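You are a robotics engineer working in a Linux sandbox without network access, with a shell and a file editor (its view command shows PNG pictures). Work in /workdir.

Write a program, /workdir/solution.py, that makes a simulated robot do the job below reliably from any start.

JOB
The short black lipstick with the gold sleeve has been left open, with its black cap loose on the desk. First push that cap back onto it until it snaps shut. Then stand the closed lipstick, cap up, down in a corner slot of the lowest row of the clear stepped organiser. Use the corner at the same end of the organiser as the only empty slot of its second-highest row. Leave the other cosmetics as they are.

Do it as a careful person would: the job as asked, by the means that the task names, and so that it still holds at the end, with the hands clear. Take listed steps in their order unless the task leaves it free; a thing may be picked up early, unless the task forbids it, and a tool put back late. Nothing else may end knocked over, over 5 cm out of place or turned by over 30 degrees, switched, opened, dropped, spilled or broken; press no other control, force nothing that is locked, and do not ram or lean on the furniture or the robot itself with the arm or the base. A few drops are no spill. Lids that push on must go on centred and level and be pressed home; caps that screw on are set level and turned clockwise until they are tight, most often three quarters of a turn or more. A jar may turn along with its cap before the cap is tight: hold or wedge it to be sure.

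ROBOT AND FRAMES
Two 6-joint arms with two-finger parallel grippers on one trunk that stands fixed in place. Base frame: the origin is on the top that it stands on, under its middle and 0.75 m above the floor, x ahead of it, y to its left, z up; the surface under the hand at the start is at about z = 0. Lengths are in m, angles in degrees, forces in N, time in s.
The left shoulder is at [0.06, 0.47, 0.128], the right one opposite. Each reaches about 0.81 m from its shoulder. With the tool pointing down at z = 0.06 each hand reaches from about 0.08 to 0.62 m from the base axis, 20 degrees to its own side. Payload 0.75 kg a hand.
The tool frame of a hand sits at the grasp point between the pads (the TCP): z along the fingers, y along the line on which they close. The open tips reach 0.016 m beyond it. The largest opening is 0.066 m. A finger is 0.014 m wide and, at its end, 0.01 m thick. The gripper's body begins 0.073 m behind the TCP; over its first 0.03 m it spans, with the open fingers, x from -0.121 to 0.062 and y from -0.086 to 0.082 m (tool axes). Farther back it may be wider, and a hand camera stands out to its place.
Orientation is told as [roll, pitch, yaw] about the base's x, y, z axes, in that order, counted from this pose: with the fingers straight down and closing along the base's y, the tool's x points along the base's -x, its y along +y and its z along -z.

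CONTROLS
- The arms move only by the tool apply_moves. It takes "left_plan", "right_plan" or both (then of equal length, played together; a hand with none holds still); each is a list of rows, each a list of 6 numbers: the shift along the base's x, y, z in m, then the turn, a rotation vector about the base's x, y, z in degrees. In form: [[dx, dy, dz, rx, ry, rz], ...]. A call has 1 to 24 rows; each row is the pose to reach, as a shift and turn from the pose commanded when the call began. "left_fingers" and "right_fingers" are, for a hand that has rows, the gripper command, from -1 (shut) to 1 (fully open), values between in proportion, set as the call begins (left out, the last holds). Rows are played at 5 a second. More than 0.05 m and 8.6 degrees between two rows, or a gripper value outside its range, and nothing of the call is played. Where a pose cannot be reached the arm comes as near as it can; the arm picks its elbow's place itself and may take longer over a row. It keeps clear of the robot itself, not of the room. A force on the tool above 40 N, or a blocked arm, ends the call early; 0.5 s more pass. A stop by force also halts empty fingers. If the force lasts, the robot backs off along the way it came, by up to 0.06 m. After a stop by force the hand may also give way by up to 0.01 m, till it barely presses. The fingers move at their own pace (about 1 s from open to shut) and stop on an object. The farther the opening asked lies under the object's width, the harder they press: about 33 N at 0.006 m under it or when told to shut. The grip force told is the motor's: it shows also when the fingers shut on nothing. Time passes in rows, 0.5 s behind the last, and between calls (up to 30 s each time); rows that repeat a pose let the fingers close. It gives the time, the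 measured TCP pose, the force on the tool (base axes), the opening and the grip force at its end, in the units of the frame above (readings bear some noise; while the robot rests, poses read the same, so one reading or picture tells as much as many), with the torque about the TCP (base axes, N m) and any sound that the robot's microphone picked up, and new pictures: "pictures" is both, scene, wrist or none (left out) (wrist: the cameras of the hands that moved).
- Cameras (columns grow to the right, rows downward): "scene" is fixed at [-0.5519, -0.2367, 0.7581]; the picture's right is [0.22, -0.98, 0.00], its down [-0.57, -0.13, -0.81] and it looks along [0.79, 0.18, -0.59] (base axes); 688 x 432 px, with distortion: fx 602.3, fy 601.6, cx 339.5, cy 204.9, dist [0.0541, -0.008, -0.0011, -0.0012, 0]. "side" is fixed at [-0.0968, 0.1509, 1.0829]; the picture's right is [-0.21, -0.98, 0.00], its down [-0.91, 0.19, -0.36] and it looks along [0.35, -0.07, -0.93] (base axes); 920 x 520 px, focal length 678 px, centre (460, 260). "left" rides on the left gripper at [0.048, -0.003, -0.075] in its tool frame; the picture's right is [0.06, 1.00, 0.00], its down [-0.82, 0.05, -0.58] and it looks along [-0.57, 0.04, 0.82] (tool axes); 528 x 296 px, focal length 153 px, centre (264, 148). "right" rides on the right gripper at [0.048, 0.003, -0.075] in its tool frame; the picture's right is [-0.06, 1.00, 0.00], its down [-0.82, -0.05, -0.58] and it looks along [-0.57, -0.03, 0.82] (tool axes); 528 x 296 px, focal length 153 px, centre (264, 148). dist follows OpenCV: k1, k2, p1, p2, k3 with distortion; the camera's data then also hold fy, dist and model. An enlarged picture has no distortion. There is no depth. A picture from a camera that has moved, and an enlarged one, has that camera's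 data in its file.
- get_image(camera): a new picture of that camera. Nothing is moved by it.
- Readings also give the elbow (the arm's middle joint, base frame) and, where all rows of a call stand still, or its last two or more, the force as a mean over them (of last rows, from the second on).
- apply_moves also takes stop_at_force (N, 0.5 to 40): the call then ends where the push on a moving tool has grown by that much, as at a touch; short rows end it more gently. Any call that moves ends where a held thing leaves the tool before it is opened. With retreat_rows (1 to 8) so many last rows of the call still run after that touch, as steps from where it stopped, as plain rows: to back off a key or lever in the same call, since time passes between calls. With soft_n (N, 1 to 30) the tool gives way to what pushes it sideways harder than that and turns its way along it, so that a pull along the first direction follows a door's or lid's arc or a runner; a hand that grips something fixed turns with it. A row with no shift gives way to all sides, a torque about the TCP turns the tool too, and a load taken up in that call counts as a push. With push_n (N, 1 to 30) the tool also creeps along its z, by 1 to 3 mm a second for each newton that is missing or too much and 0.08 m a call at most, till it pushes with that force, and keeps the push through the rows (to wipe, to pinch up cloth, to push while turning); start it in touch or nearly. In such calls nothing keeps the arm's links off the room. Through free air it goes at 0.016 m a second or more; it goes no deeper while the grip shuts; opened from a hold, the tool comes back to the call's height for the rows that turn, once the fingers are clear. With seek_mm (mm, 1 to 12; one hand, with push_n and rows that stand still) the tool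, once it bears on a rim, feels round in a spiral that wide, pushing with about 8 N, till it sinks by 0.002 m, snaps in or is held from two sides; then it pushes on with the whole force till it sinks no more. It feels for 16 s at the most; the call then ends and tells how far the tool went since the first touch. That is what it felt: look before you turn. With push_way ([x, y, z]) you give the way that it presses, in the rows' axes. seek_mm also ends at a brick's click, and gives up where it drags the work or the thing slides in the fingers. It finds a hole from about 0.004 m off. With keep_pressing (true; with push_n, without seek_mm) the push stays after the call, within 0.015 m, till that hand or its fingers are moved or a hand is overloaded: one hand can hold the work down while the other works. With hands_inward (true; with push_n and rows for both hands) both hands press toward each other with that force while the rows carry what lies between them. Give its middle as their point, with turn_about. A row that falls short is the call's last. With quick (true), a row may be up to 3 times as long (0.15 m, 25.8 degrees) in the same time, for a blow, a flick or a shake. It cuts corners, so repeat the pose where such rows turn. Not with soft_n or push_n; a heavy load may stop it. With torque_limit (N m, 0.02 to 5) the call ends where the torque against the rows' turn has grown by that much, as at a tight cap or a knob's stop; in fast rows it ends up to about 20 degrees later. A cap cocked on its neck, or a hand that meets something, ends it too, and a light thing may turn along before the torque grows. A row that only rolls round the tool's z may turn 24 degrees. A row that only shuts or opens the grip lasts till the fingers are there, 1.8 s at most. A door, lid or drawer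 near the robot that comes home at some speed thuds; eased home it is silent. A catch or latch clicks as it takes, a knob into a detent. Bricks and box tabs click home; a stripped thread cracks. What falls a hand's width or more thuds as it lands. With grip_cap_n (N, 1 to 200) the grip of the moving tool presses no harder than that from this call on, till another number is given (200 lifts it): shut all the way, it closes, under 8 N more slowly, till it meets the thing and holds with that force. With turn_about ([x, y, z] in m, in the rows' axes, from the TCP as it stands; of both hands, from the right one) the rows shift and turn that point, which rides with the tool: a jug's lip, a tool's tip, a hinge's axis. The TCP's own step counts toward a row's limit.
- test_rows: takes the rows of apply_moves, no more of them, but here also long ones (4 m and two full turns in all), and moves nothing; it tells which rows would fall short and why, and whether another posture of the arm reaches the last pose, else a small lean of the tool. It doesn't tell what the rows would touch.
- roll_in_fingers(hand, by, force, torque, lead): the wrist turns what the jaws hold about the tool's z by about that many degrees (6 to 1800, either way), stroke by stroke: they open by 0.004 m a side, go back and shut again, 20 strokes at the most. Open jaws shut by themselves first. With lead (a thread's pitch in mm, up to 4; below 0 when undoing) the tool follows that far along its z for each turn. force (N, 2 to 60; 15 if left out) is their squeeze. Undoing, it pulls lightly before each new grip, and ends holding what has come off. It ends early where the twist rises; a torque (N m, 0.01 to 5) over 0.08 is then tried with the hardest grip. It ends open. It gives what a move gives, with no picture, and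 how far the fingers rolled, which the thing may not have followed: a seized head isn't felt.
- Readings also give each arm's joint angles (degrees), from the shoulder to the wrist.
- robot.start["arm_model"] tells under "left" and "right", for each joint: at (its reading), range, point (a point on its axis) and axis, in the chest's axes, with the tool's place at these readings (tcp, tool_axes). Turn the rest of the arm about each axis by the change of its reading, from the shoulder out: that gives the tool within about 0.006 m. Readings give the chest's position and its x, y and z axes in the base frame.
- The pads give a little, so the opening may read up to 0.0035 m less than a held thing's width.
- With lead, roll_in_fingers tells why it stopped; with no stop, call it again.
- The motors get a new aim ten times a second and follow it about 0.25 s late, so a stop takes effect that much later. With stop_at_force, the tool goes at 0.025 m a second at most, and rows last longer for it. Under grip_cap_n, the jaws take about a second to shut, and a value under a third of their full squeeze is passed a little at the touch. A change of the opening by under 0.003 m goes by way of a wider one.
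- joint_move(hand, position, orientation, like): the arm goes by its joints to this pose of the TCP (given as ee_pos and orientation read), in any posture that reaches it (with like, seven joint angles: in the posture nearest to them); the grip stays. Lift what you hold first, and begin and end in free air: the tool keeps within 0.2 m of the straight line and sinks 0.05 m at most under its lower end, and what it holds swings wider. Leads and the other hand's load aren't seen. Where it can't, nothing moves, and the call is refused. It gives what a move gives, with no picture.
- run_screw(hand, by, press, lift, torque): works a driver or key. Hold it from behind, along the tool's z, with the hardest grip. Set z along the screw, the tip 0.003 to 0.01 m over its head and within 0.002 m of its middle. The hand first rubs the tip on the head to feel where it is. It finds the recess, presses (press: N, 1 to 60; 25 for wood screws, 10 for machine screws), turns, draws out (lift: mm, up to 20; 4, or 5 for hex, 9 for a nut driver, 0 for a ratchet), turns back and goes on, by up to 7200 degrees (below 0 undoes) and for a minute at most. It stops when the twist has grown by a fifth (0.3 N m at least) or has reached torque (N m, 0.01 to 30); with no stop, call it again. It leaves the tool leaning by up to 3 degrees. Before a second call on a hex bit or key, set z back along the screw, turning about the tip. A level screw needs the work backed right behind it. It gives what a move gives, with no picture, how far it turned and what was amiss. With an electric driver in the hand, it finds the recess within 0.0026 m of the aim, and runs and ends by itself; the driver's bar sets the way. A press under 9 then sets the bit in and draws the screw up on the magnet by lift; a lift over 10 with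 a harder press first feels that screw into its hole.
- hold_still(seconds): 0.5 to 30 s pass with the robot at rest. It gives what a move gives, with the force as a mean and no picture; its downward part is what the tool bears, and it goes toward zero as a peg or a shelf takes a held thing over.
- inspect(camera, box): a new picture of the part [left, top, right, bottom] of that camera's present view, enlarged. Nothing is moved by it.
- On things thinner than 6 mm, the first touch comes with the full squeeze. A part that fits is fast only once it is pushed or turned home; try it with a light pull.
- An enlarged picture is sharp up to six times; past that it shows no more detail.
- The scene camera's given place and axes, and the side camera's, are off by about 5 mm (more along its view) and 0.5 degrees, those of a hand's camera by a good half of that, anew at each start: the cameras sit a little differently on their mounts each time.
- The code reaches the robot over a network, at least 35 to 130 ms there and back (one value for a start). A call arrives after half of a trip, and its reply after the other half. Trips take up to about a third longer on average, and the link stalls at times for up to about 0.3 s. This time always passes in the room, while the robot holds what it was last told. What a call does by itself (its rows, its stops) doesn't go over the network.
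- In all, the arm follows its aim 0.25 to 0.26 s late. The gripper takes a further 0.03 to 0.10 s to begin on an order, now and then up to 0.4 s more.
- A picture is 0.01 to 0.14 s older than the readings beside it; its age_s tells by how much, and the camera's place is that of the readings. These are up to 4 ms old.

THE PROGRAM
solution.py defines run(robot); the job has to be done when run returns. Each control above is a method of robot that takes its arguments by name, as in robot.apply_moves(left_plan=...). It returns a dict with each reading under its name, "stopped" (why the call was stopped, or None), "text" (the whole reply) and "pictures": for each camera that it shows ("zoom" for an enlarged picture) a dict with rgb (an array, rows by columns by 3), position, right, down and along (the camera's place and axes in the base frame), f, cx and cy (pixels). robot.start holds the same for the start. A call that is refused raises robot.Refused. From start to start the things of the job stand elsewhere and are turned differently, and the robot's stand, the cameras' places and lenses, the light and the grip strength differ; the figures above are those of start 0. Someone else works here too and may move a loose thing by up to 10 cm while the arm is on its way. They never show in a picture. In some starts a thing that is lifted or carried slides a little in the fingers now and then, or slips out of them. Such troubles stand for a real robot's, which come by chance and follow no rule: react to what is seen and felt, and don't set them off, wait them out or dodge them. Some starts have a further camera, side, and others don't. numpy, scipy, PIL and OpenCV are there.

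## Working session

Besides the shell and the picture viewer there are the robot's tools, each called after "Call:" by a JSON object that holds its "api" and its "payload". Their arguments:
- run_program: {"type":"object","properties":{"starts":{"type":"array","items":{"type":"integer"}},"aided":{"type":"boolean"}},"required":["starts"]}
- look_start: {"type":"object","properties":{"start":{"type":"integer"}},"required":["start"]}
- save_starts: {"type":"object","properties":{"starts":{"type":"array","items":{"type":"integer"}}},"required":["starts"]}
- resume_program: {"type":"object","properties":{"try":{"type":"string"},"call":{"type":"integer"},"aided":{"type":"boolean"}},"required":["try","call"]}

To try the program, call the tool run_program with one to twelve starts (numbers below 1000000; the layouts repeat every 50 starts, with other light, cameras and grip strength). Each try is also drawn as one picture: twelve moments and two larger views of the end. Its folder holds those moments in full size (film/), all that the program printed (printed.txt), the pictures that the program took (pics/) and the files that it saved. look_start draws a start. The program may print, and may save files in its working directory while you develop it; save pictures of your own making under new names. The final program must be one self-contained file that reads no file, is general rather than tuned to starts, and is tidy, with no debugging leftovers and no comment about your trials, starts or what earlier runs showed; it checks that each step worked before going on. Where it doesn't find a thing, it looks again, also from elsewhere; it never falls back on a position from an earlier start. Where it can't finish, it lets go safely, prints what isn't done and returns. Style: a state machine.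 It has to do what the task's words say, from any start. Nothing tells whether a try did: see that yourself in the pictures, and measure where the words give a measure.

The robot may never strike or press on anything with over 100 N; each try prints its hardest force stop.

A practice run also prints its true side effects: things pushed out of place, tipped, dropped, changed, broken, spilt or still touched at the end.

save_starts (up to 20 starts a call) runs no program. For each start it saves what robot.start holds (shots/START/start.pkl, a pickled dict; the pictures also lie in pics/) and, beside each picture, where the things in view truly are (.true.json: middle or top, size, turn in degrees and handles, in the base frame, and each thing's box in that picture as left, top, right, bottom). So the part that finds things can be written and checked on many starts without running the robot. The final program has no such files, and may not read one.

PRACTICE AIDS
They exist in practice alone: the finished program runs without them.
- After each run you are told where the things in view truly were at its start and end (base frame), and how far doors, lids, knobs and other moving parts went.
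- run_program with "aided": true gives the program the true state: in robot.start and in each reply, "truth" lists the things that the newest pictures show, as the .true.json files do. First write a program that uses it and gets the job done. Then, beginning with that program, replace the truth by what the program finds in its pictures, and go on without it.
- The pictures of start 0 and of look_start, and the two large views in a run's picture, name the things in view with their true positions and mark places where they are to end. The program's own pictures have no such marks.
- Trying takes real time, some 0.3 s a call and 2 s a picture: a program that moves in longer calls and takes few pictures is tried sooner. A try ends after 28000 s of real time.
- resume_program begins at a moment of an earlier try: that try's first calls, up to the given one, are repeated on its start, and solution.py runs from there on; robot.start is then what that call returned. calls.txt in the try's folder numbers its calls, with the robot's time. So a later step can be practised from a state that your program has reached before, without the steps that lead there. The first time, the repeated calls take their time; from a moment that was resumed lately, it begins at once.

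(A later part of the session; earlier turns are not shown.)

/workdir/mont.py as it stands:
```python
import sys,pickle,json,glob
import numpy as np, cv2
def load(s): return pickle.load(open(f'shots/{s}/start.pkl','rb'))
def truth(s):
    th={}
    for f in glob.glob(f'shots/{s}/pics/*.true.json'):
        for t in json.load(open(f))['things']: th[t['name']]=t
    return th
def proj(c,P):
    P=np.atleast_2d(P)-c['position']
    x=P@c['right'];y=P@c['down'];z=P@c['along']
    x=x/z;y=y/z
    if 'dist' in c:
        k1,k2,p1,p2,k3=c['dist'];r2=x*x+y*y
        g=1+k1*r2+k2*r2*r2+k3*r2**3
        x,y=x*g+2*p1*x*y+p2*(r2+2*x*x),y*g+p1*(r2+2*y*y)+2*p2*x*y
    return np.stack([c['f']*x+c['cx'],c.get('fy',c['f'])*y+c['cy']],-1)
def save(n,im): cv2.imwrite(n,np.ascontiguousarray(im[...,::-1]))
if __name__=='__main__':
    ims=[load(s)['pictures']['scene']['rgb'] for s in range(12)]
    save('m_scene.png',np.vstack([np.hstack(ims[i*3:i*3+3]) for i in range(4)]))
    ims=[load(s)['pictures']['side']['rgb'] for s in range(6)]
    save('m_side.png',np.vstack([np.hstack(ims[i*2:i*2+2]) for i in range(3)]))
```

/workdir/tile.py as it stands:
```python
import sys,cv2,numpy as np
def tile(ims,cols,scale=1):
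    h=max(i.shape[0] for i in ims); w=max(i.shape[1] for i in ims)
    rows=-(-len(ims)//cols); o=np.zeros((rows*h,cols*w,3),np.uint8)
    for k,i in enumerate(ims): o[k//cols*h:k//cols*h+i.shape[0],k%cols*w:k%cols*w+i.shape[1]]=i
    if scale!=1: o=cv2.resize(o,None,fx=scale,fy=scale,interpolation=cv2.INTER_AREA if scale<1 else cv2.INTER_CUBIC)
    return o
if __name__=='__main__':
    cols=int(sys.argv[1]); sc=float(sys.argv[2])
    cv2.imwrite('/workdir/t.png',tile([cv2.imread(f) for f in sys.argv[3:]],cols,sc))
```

```bash
cd /workdir; cp p[0-9]_*.py dev.py keep/; ls runs | tail -12; cat runs/025_start74/notes.txt | cut -c1-210; cat runs/025_start74/printed.txt
```

```text
024_start33
024_start34
024_start36
024_start37
025_start13
025_start29
025_start31
025_start39
025_start57
025_start62
025_start74
025_start79
#1 t=1 make_way -> choose_slot 
#4 t=10 choose_slot -> take_stock col 0 slot P[ 327.1 -229.3    2.5] ax[ 4.5 -2. ] org=1.00
#43 t=63 find -> open lipstick P[  67.8 -325.5    0. ] ax[0. 0.] open=0.85
#56 t=63 capping_yaw -> None 
#56 t=63 take_stock -> take_lipstick 
#58 t=63 find -> cap P[ 138.6 -109.5    0. ] ax[0. 0.] cap=0.98
#73 t=63 choose_grip -> -108.0 15.0 
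#77 t=87 spot -> P[  84.5 -320.3    8.1] ax[2.6 0.9] open=0.74
#89 t=87 choose_grip -> -84.3 15.0 
#94 t=112 spot -> P[  82.4 -315.7    8.6] ax[2.6 0.7] open=0.74
#97 t=115 spot -> P[  85.4 -315.8    8. ] ax[2.5 1.1] open=0.87
#101 t=121 spot -> P[  89.1 -315.2    7. ] ax[2.1 1.1] open=0.89
#102 t=123 grip -> None held P[ 7.1  0.  25.8] ax[-14.9  -0. ] w=18.3 open=0.89
#105 t=126 measure_load -> None held P[ 5.6  4.9 26.6] ax[-15.9  -0.9] w=18.3 open=0.64
#105 t=126 take_lipstick -> set_down 
#113 t=140 measure_load -> None held P[ 6.   4.9 25.3] ax[-15.1  -0.8] w=18.3 open=0.87
#115 t=145 push -> None [  15.2 -226.1   33.5] F[-2.08, 2.29, 5.22]
#118 t=153 set_down -> take_stock 
#131 t=153 find -> open lipstick P[  11.4 -222.9    0. ] ax[0. 0.] open=0.85
#132 t=153 capping_yaw -> 11.2 
#132 t=153 take_stock -> take_cap 
#134 t=153 find -> cap P[ 138.4 -109.5    0. ] ax[0. 0.] cap=1.00
#135 t=153 choose_grip -> -12.3 15.0 
#137 t=166 spot -> P[ 120.7 -105.9    5.7] ax[3.3 0.5] cap=0.77
#140 t=169 spot -> P[ 124.9 -106.9    6.8] ax[2.4 0.7] cap=0.90
#143 t=173 spot -> P[ 127.2 -106.5    6.6] ax[2.1 0.7] cap=0.94
#144 t=175 grip -> None held P[ 6.3  0.  32.3] ax[-14.4  -0. ] w=18.5 cap=0.94
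#147 t=181 measure_load -> None held P[ 5.9  4.7 31.7] ax[-13.3  -0. ] w=18.5 cap=0.92
#147 t=181 take_cap -> take_stock 
#155 t=197 find -> open lipstick P[  22.  -219.3    0. ] ax[0. 0.] open=0.83
#156 t=197 capping_yaw -> 8.6 
#156 t=197 take_stock -> bring_cap 
#159 t=206 measure_load -> None held P[ 5.9  4.7 32. ] ax[-13.9  -0. ] w=18.5 cap=0.90
#160 t=206 spot -> P[   5.  -222.7    7.2] ax[2.6 1.4] open=0.81
#162 t=209 spot -> P[  13.  -226.7    2.5] ax[1.1 1.2] open=0.95
#162 t=209 bring_cap -> hook 
#164 t=212 cap_offset -> [ 6.7 -0.6  4.6] lip P[  14.8 -225.8    2.3] ax[0.8 1. ] capTilt [19.2 -0.2] cap=0.93 open=0.98
#166 t=214 cap_offset -> [ 3.2  0.1 -0.1] lip P[  14.4 -225.3    2.6] ax[1.1 0.8] capTilt [20.  -1.6] cap=0.91 open=0.97
#168 t=216 cap_offset -> [ 0.8  0.1 -0.3] lip P[  14.4 -224.8    2.8] ax[4.3 1.2] capTilt [22.9 -2. ] cap=0.91 open=0.96
#168 t=216 hook -> slide_on 
#170 t=218 cap_offset -> [ 0.6  0.2 -1.3] lip P[  14.9 -224.8    2.8] ax[3.7 2.5] capTilt [22.2  1.1] cap=0.89 open=0.98
#172 t=220 cap_offset -> [ 0.3  0.1 -1.8] lip P[  13.7 -224.1    3.7] ax[4.  2.1] capTilt [15.9  1.3] cap=0.89 open=0.94
#174 t=222 cap_offset -> [ 0.1  0.  -4.3] lip P[  12.6 -223.     4.4] ax[1.6 1.5] capTilt [6.4 0.9] cap=0.93 open=0.94
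#176 t=224 cap_offset -> [ 0.2  0.2 -9.4] lip P[  11.6 -222.2    5.8] ax[2.1 0.2] capTilt [ 0.7 -0.6] cap=0.85 open=0.88
#177 t=228 slide_on -> press 
#178 t=230 HEARD snap
#178 t=230 push -> None [  12.  -222.2   65.8] F[-0.39, -0.03, 15.6]
#181 t=234 measure_load -> None held P[12.9  3.3 59.1] ax[-14.6   1.3] w=18.5 clos=0.92
#181 t=234 press -> take_stock 
#181 t=234 take_stock -> carry 
#184 t=243 measure_load -> None held P[12.9  3.5 58.9] ax[-14.4   1.2] w=18.5 clos=0.94
#185 t=243 find_slot_again -> <<run_path>.View obj col 0 slot P[ 334.6 -223.5    4.9] ax[ 3.4 -2.6] org=0.99
#187 t=246 measure_load -> None held P[13.   3.5 59. ] ax[-14.6   1.1] w=18.5 clos=0.93
#188 t=246 find_slot_again -> <<run_path>.View obj col 0 slot P[ 337.7 -226.5    4.7] ax[ 6.3 -3. ] org=0.93
#189 t=250 carry -> lower 
#191 t=250 measure_load -> None held P[13.1  3.6 59. ] ax[-14.6   1.1] w=18.5 clos=0.92
#191 t=250 slot_offset -> [ 2.1 -0.8 39.6] slot P[ 334.5 -227.8    6.7] ax[ 6.9 -2.1] tilt [-3.7 -4.5] org=0.61
#193 t=252 slot_offset -> [ 0.4 -0.6 38.2] slot P[ 334.3 -227.9    6.1] ax[ 7.  -2.2] tilt [-3.8 -4.2] clos=0.92 org=0.61
#195 t=254 slot_offset -> [-0.4 -0.3 25.3] slot P[ 334.8 -228.4    6.4] ax[ 7. -2.] tilt [-2.4 -3. ] clos=0.93 org=0.54
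#197 t=256 slot_offset -> [ 0.2  0.2 17.5] slot P[ 335.4 -228.7    6.6] ax[ 6.8 -2. ] tilt [-1.5 -2.1] clos=0.91 org=0.52
#200 t=259 measure_load -> None held P[16.5  3.  57.5] ax[-18.1   1.7] w=18.5 clos=0.91
#200 t=259 slot_offset -> [ 0.   1.6 17.3] slot P[ 335.4 -228.5    6.5] ax[ 6.8 -2. ] tilt [ 1.9 -2.2] org=0.53
#203 t=261 measure_load -> None held P[21.6  2.9 55.1] ax[-23.6   1.8] w=18.5 clos=0.90
#203 t=261 slot_offset -> [ 0.2  2.8 16.4] slot P[ 335.8 -228.5    6.8] ax[ 7. -2.] tilt [ 6.7 -3.1] org=0.57
#205 t=263 slot_offset -> [-0.2  0.2 16.8] slot P[ 335.9 -228.4    6.7] ax[ 6.8 -2. ] tilt [ 6.8 -3. ] clos=0.92 org=0.56
#208 t=265 measure_load -> None held P[28.   2.  51.1] ax[-30.7   2.8] w=18.6 clos=0.89
#208 t=265 slot_offset -> [-0.8  1.5 15.1] slot P[ 335.9 -228.     7. ] ax[ 6.7 -1.9] tilt [14.6 -3.4] org=0.59
#211 t=268 measure_load -> None held P[36.   1.4 44.1] ax[-39.3   3.5] w=18.9 clos=0.93
#211 t=268 slot_offset -> [-3.3  2.5 14.5] slot P[ 335.4 -227.1    7.4] ax[ 6.4 -1.9] tilt [24.8 -4.4] org=0.53
#213 t=270 slot_offset -> [-3.3  1.9 14.7] slot P[ 336.5 -227.2    7.6] ax[ 6.4 -2. ] tilt [24.7 -4.8] clos=0.95 org=0.53
#216 t=272 measure_load -> None held P[36.7  1.8 45. ] ax[-39.2   3. ] w=18.9 clos=0.92
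#216 t=272 slot_offset -> [-2.9  1.1 13.4] slot P[ 338.2 -227.8    7.9] ax[ 6.6 -2. ] tilt [24.3 -5.8] org=0.47
#218 t=274 slot_offset -> [-2.8  0.8 13.3] slot P[ 339.7 -228.5    7.7] ax[ 6.5 -2. ] tilt [24.3 -6.4] clos=0.90 org=0.52
#220 t=276 slot_offset -> [-2.9  1.2 13.5] slot P[ 340.7 -228.7    7.5] ax[ 6.7 -2. ] tilt [23.9 -6.8] clos=0.90 org=0.54
#222 t=277 slot_offset -> [-2.7  1.1 13.6] slot P[ 341.1 -229.     7.8] ax[ 6.5 -1.9] tilt [24.1 -7. ] clos=0.88 org=0.52
#223 t=279 SETBACK in lower : the lipstick would not go down into the slot | clos=0.88 org=0.52
#227 t=284 measure_load -> None held P[36.9  2.  45. ] ax[-40.2   2.7] w=18.9 clos=0.89
#227 t=284 recover -> take_stock 
#227 t=284 take_stock -> set_down 
#234 t=294 measure_load -> None held P[37.6  2.  43.1] ax[-44.    2.5] w=18.9 clos=0.95
#236 t=299 push -> None [ 189.7 -224.7   58.2] F[-0.43, 0.41, 3.92]
#239 t=306 set_down -> take_stock 
#241 t=306 find -> closed lipstick P[ 209.3 -224.2    0. ] ax[0. 0.] clos=0.95
#242 t=306 choose_grip -> -31.3 15.0 
#244 t=313 SETBACK in spot : the closed lipstick is not where it was | clos=0.52
#245 t=314 recover -> take_stock 
#263 t=330 find -> closed lipstick P[ 209.3 -224.2    0. ] ax[0. 0.] clos=0.96
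#264 t=330 choose_grip -> -31.3 15.0 
#267 t=339 spot -> P[ 192.5 -217.1    5.8] ax[0.8 1.9] clos=0.78
#270 t=342 spot -> P[ 192.4 -217.6    5.2] ax[ 2.7 -0.1] clos=0.93
#273 t=346 spot -> P[ 195.4 -217.8    5.5] ax[ 2.6 -0.1] clos=0.95
#274 t=348 grip -> None held P[13.1  0.  58.6] ax[-14.7  -0. ] w=18.3 clos=0.95
#274 t=348 take_stock -> press 
#275 t=351 push -> None [ 197.8 -215.9   63.2] F[0.29, 3.34, 15.51]
#278 t=355 measure_load -> None held P[13.1  3.5 56. ] ax[-15.6   1.3] w=18.3 clos=0.94
#278 t=355 press -> take_stock 
#278 t=355 take_stock -> carry 
#281 t=362 measure_load -> None held P[13.2  3.5 55.9] ax[-15.3   1.3] w=18.3 clos=0.91
#282 t=362 find_slot_again -> <<run_path>.View obj col 0 slot P[ 339.  -224.3    7.2] ax[ 3.4 -2.1] org=1.00
#284 t=364 measure_load -> None held P[13.2  3.5 55.9] ax[-15.6   1.2] w=18.6 clos=0.91
#285 t=364 find_slot_again -> <<run_path>.View obj col 0 slot P[ 342.1 -228.5    4.1] ax[ 6.3 -3. ] org=0.95
#286 t=368 carry -> lower 
#288 t=368 measure_load -> None held P[13.2  3.6 55.9] ax[-15.6   1.2] w=18.6 clos=0.92
#288 t=368 slot_offset -> [ 2.   1.7 40.8] slot P[ 338.8 -230.2    5.9] ax[ 6.9 -2. ] tilt [-4.1 -4.6] org=0.62
#290 t=370 slot_offset -> [ 1.  -0.3 39.8] slot P[ 338.7 -230.5    5.5] ax[ 6.9 -2.1] tilt [-4.1 -4.4] clos=0.91 org=0.60
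#292 t=372 slot_offset -> [-1.3 -0.  26.3] slot P[ 339.  -230.9    5.7] ax[ 6.9 -1.9] tilt [-2.7 -3.1] clos=0.90 org=0.56
#294 t=374 slot_offset -> [-0.9 -0.3 25.7] slot P[ 339.  -230.9    5.8] ax[ 6.9 -1.9] tilt [-2.7 -3. ] clos=0.88 org=0.55
#296 t=376 slot_offset -> [ 0.  -0.1 17.2] slot P[ 339.7 -231.2    5.9] ax[ 6.8 -1.9] tilt [-1.6 -2. ] clos=0.91 org=0.55
#299 t=379 measure_load -> None held P[19.2  2.5 53. ] ax[-22.2   2.3] w=18.5 clos=0.92
#299 t=379 slot_offset -> [-0.6  1.4 17.3] slot P[ 340.2 -230.9    5.9] ax[ 6.7 -2. ] tilt [ 4.9 -2.1] org=0.53
#302 t=381 measure_load -> None held P[29.5  3.9 45.9] ax[-33.9   0.9] w=18.4 clos=0.91
#302 t=381 slot_offset -> [-5.9  2.2 14.7] slot P[ 341.9 -228.3    6.7] ax[ 6.7 -2.6] tilt [17.2 -5.4] org=0.80
#305 t=383 measure_load -> None held P[30.6  4.3 45.2] ax[-35.7   0.4] w=18.3 clos=0.89
#305 t=383 slot_offset -> [-5.4  1.  14.9] slot P[ 344.6 -228.6    6.7] ax[ 6.6 -2.7] tilt [19.1 -7.1] org=0.88
#308 t=386 measure_load -> None held P[31.7  4.7 44.3] ax[-37.1  -0.1] w=18.1 clos=0.91
#308 t=386 slot_offset -> [-5.7  0.8 14.8] slot P[ 345.8 -228.9    7.2] ax[ 6.8 -2.6] tilt [20.3 -8.5] org=0.86
#310 t=388 slot_offset -> [-5.9  0.7 14.9] slot P[ 349.1 -229.5    7. ] ax[ 6.5 -2.5] tilt [20.5 -9.1] clos=0.93 org=0.88
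#312 t=389 slot_offset -> [-5.9  0.6 14.7] slot P[ 350.4 -229.8    7.4] ax[ 6.7 -2.5] tilt [20.3 -9.6] clos=0.94 org=0.88
#314 t=391 slot_offset -> [-5.9  0.8 14.7] slot P[ 353.  -230.     7.4] ax[ 6.7 -2.5] tilt [ 20.2 -10.1] clos=0.94 org=0.92
#317 t=393 measure_load -> None held P[34.2  4.8 43.4] ax[-40.9  -0.3] w=18.1 clos=0.93
#317 t=393 slot_offset -> [-6.1  1.3 13.7] slot P[ 355.9 -230.5    7.7] ax[ 6.7 -2.3] tilt [ 24.3 -12.8] org=0.91
#319 t=395 slot_offset -> [-6.3  1.9 14.3] slot P[ 359.1 -230.8    7.5] ax[ 6.7 -2.4] tilt [ 24.  -13.5] clos=0.95 org=0.88
#320 t=397 SETBACK in lower : the lipstick would not go down into the slot | clos=0.95 org=0.88
#324 t=402 measure_load -> None held P[35.9  4.8 40.5] ax[-42.3  -0.2] w=18.1 clos=0.94
#324 t=402 recover -> take_stock 
#324 t=402 take_stock -> set_down 
#331 t=413 measure_load -> None held P[35.9  4.8 40.6] ax[-42.   -0.2] w=18.3 clos=0.95
#333 t=418 push -> None [   5.9 -199.3   56.2] F[-2.85, 2.06, 4.32]
#336 t=426 set_down -> take_stock 
#338 t=426 find -> closed lipstick P[  14.3 -190.7    0. ] ax[0. 0.] clos=0.80
#339 t=426 choose_grip -> 9.3 15.0 
#341 t=431 SETBACK in spot : the closed lipstick is not where it was | clos=0.61
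#342 t=432 recover -> take_stock 
#361 t=449 find -> closed lipstick P[  13.6 -189.2    0. ] ax[0. 0.] clos=0.88
#362 t=449 choose_grip -> 9.4 15.0 
#365 t=459 spot -> P[  -3.  -193.1    5.5] ax[2.7 1.6] clos=0.80
#368 t=462 spot -> P[   0.6 -193.1    6.2] ax[2.2 1.6] clos=0.90
#371 t=465 spot -> P[   2.9 -191.6    6.1] ax[1.9 1.4] clos=0.92
#372 t=468 grip -> None held P[13.   0.  59.8] ax[-14.7   0. ] w=18.4 clos=0.92
#372 t=468 take_stock -> press 
#373 t=470 push -> None [   2.6 -188.2   64.9] F[-1.33, 1.93, 16.01]
#376 t=474 measure_load -> None held P[12.9  3.2 57.4] ax[-15.1   1.6] w=18.4 clos=0.93
#376 t=474 press -> take_stock 
#376 t=474 take_stock -> carry 
#380 t=484 measure_load -> None held P[12.9  3.3 57.5] ax[-15.1   1.5] w=18.4 clos=0.93
#381 t=484 find_slot_again -> <<run_path>.View obj col 0 slot P[ 352.6 -225.4    8.3] ax[ 3.4 -2.2] org=1.00
#383 t=487 measure_load -> None held P[13.   3.3 57.3] ax[-15.1   1.4] w=18.4 clos=0.93
#384 t=487 find_slot_again -> <<run_path>.View obj col 0 slot P[ 355.4 -230.4    4.4] ax[ 6.4 -2.9] org=0.95
#385 t=490 carry -> lower 
#386 t=490 slot_offset -> [-4.4  1.4 39.9] slot P[ 357.9 -232.     6. ] ax[ 7.4 -2.6] tilt [-5.  -3.3] clos=0.91 org=0.89
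#388 t=492 slot_offset -> [-2.  -0.9 39.1] slot P[ 358.2 -231.6    6. ] ax[ 7.2 -2.6] tilt [-4.8 -3.1] clos=0.91 org=0.91
#390 t=494 slot_offset -> [-1.2 -1.3 38.3] slot P[ 358.3 -231.6    6.1] ax[ 7.1 -2.6] tilt [-4.6 -3.1] clos=0.93 org=0.93
#392 t=495 slot_offset -> [ 0.  -0.3 38.2] slot P[ 358.  -232.     6.5] ax[ 7.3 -2.5] tilt [-5.  -3.2] clos=0.92 org=0.93
#394 t=498 slot_offset -> [ 0.7  0.4 26. ] slot P[ 359.2 -231.9    6.5] ax[ 7.1 -2.5] tilt [-3.4 -2.3] clos=0.92 org=0.87
#396 t=500 slot_offset -> [-0.5  1.  14.3] slot P[ 359.9 -232.3    6.3] ax[ 7.1 -2.5] tilt [-2.1 -1.3] clos=0.93 org=0.78
#398 t=502 slot_offset -> [0.7 1.9 0.8] slot P[ 359.9 -233.6    8.4] ax[ 7.3 -1.6] tilt [-1.1 -1. ] clos=0.79 org=0.74
#398 t=502 lower -> let_go 
#402 t=509 find_slot_again -> <<run_path>.View obj col 0 slot P[ 357.5 -229.8    5.6] ax[ 6.6 -2.9] org=0.94
#402 t=509 let_go -> finish 
#404 t=516 finish -> None 
lower: the lipstick would not go down into the slot
take_stock: the closed lipstick is not where it was
lower: the lipstick would not go down into the slot
take_stock: the closed lipstick is not where it was
Done: the lipstick is capped and stands in the corner slot.
```

```bash
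cd /workdir; ls runs/025_start74; cat pv.py; cat so.py; cat lib.py; cat o8.py
```

```text
calls.txt
film
film.png
fits0.png
fits1.png
fits2.png
fits3.png
fits4.png
fits5.png
fits6.png
fits7.png
fits8.png
log.pkl
moves.pkl
notes.txt
pics
printed.txt
solution.py
import sys,pickle,cv2,numpy as np
from tile import tile
d=sys.argv[1]; L=pickle.load(open(f'runs/{d}/log.pkl','rb')); ims=[]
a,b=int(sys.argv[2]),int(sys.argv[3])
for i in range(a,b+1):
    n,k,o=L[i]
    print(i,n,'t=%.1f'%o.get('time',0),np.round(np.array(o.get('right_ee_pos',[0]))*1000,1),o.get('right_orientation'),o.get('right_mean force') or o.get('right_wrist_force'),o.get('heard'),o.get('stopped'))
    for c,p in (o.get('pictures') or {}).items():
        im=cv2.resize(np.asarray(p['rgb'])[...,::-1],(528,296)); cv2.putText(im,'#%d %s'%(i,k.get('camera')),(4,16),0,.5,(0,255,255)); ims.append(im)
if ims: cv2.imwrite('t.png',tile(ims,3))
import sys,glob,re,numpy as np
np.set_printoptions(precision=1,suppress=True,linewidth=250)
for d in sorted(sum([glob.glob(f'runs/{a}_start*') for a in sys.argv[1:]],[])):
    L=open(d+'/notes.txt').read().split('\n')
    hs=[i for i,l in enumerate(L) if 'hook -> ' in l]
    for h in hs:
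        out=[]; seq=[]
        for l in L[h-2:]:
            if 'slide_on' in l and 'hook' not in l or 'SETBACK' in l: break
            m=re.search(r'cap_offset -> \[(.*?)\] lip P\[(.*?)\] ax\[(.*?)\] capTilt \[(.*?)\]',l)
            if m: seq.append([np.array(g.split(),float) for g in m.groups()])
        for o,p,a,t in seq:
            out.append('%4.1f %4.1f %5.1f t%3.0f %2.0f'%(*o,*t))
        print(d[5:].ljust(11),'|'.join(out),'mv',seq[-1][1]-seq[0][1],'tip',seq[-1][2]-seq[0][2])
import glob
for _f in sorted(glob.glob('/workdir/p[0-9]_*.py')): exec(compile(open(_f).read(),_f,'exec'))
from mont import load,truth
from tile import tile
import pickle,time
np.set_printoptions(precision=2,suppress=True,linewidth=220)
from lib import *
import re
V=pickle.load(open('orgviews2.pkl','rb'))
res=[]
for k,(d,i,p,r,c) in enumerate(V[:1]):
    rough=Pose(*r); view=View(p)
    org=find_organiser(view,rough.p,0.05,rough.heading+np.arange(-9,10,3),(-0.01,0,0.01),5,least=0.75)
    res.append(corner_column(view,org) if org else 'x')
print(res)
# would the closed model be taken for a lone cap?
class R: 
    pass
for d in sorted(glob.glob('runs/023_start*'))[:8]:
    L=pickle.load(open(d+'/log.pkl','rb')); notes=open(d+'/notes.txt').read().split('\n')
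    r=R(); r.start=L[0][2]; h=Hand(r,'right'); out=[]
    for l in notes:
        m=re.match(r'#(\d+) t=\d+ (measure_load|spot|cap_offset)',l)
        mm=re.search(r'held P\[(.*?)\] ax\[(.*?)\].*cap=',l)
        if mm: h.held=Pose(np.array(mm[1].split(),float)*MM,aligning(UP,unit(np.r_[np.radians(np.array(mm[2].split(),float)),-0.965])))
        if m and h.held and ('cap=' in l and 'measure' in l or 'spot' in l and 'open=' in l):
            view=View(L[int(m[1])][2]['pictures']['zoom']); h.load=CAP; h.width=0.019; h.zoom=lambda *a:view; keep=h.held
            shares=[]; fh=h.fit_held
            def f(*a,**k):
                p,s=Hand.fit_held(h,*a,**k); shares.append((s*(abs(keep.local(p.p)[2]+BASE_HEIGHT)<14*MM),p.p@p.axis,norm(p.p-keep.at(-BASE_HEIGHT)))); return p,s
            h.fit_held=f
            try: h.measure_load(CLOSED)
            except Setback: pass
            h.held=keep; b=max(shares); out.append('%s %.2f(%.0f)'%(m[2][:4],b[0],b[2]*1000))
    print(d[5:],out)
```

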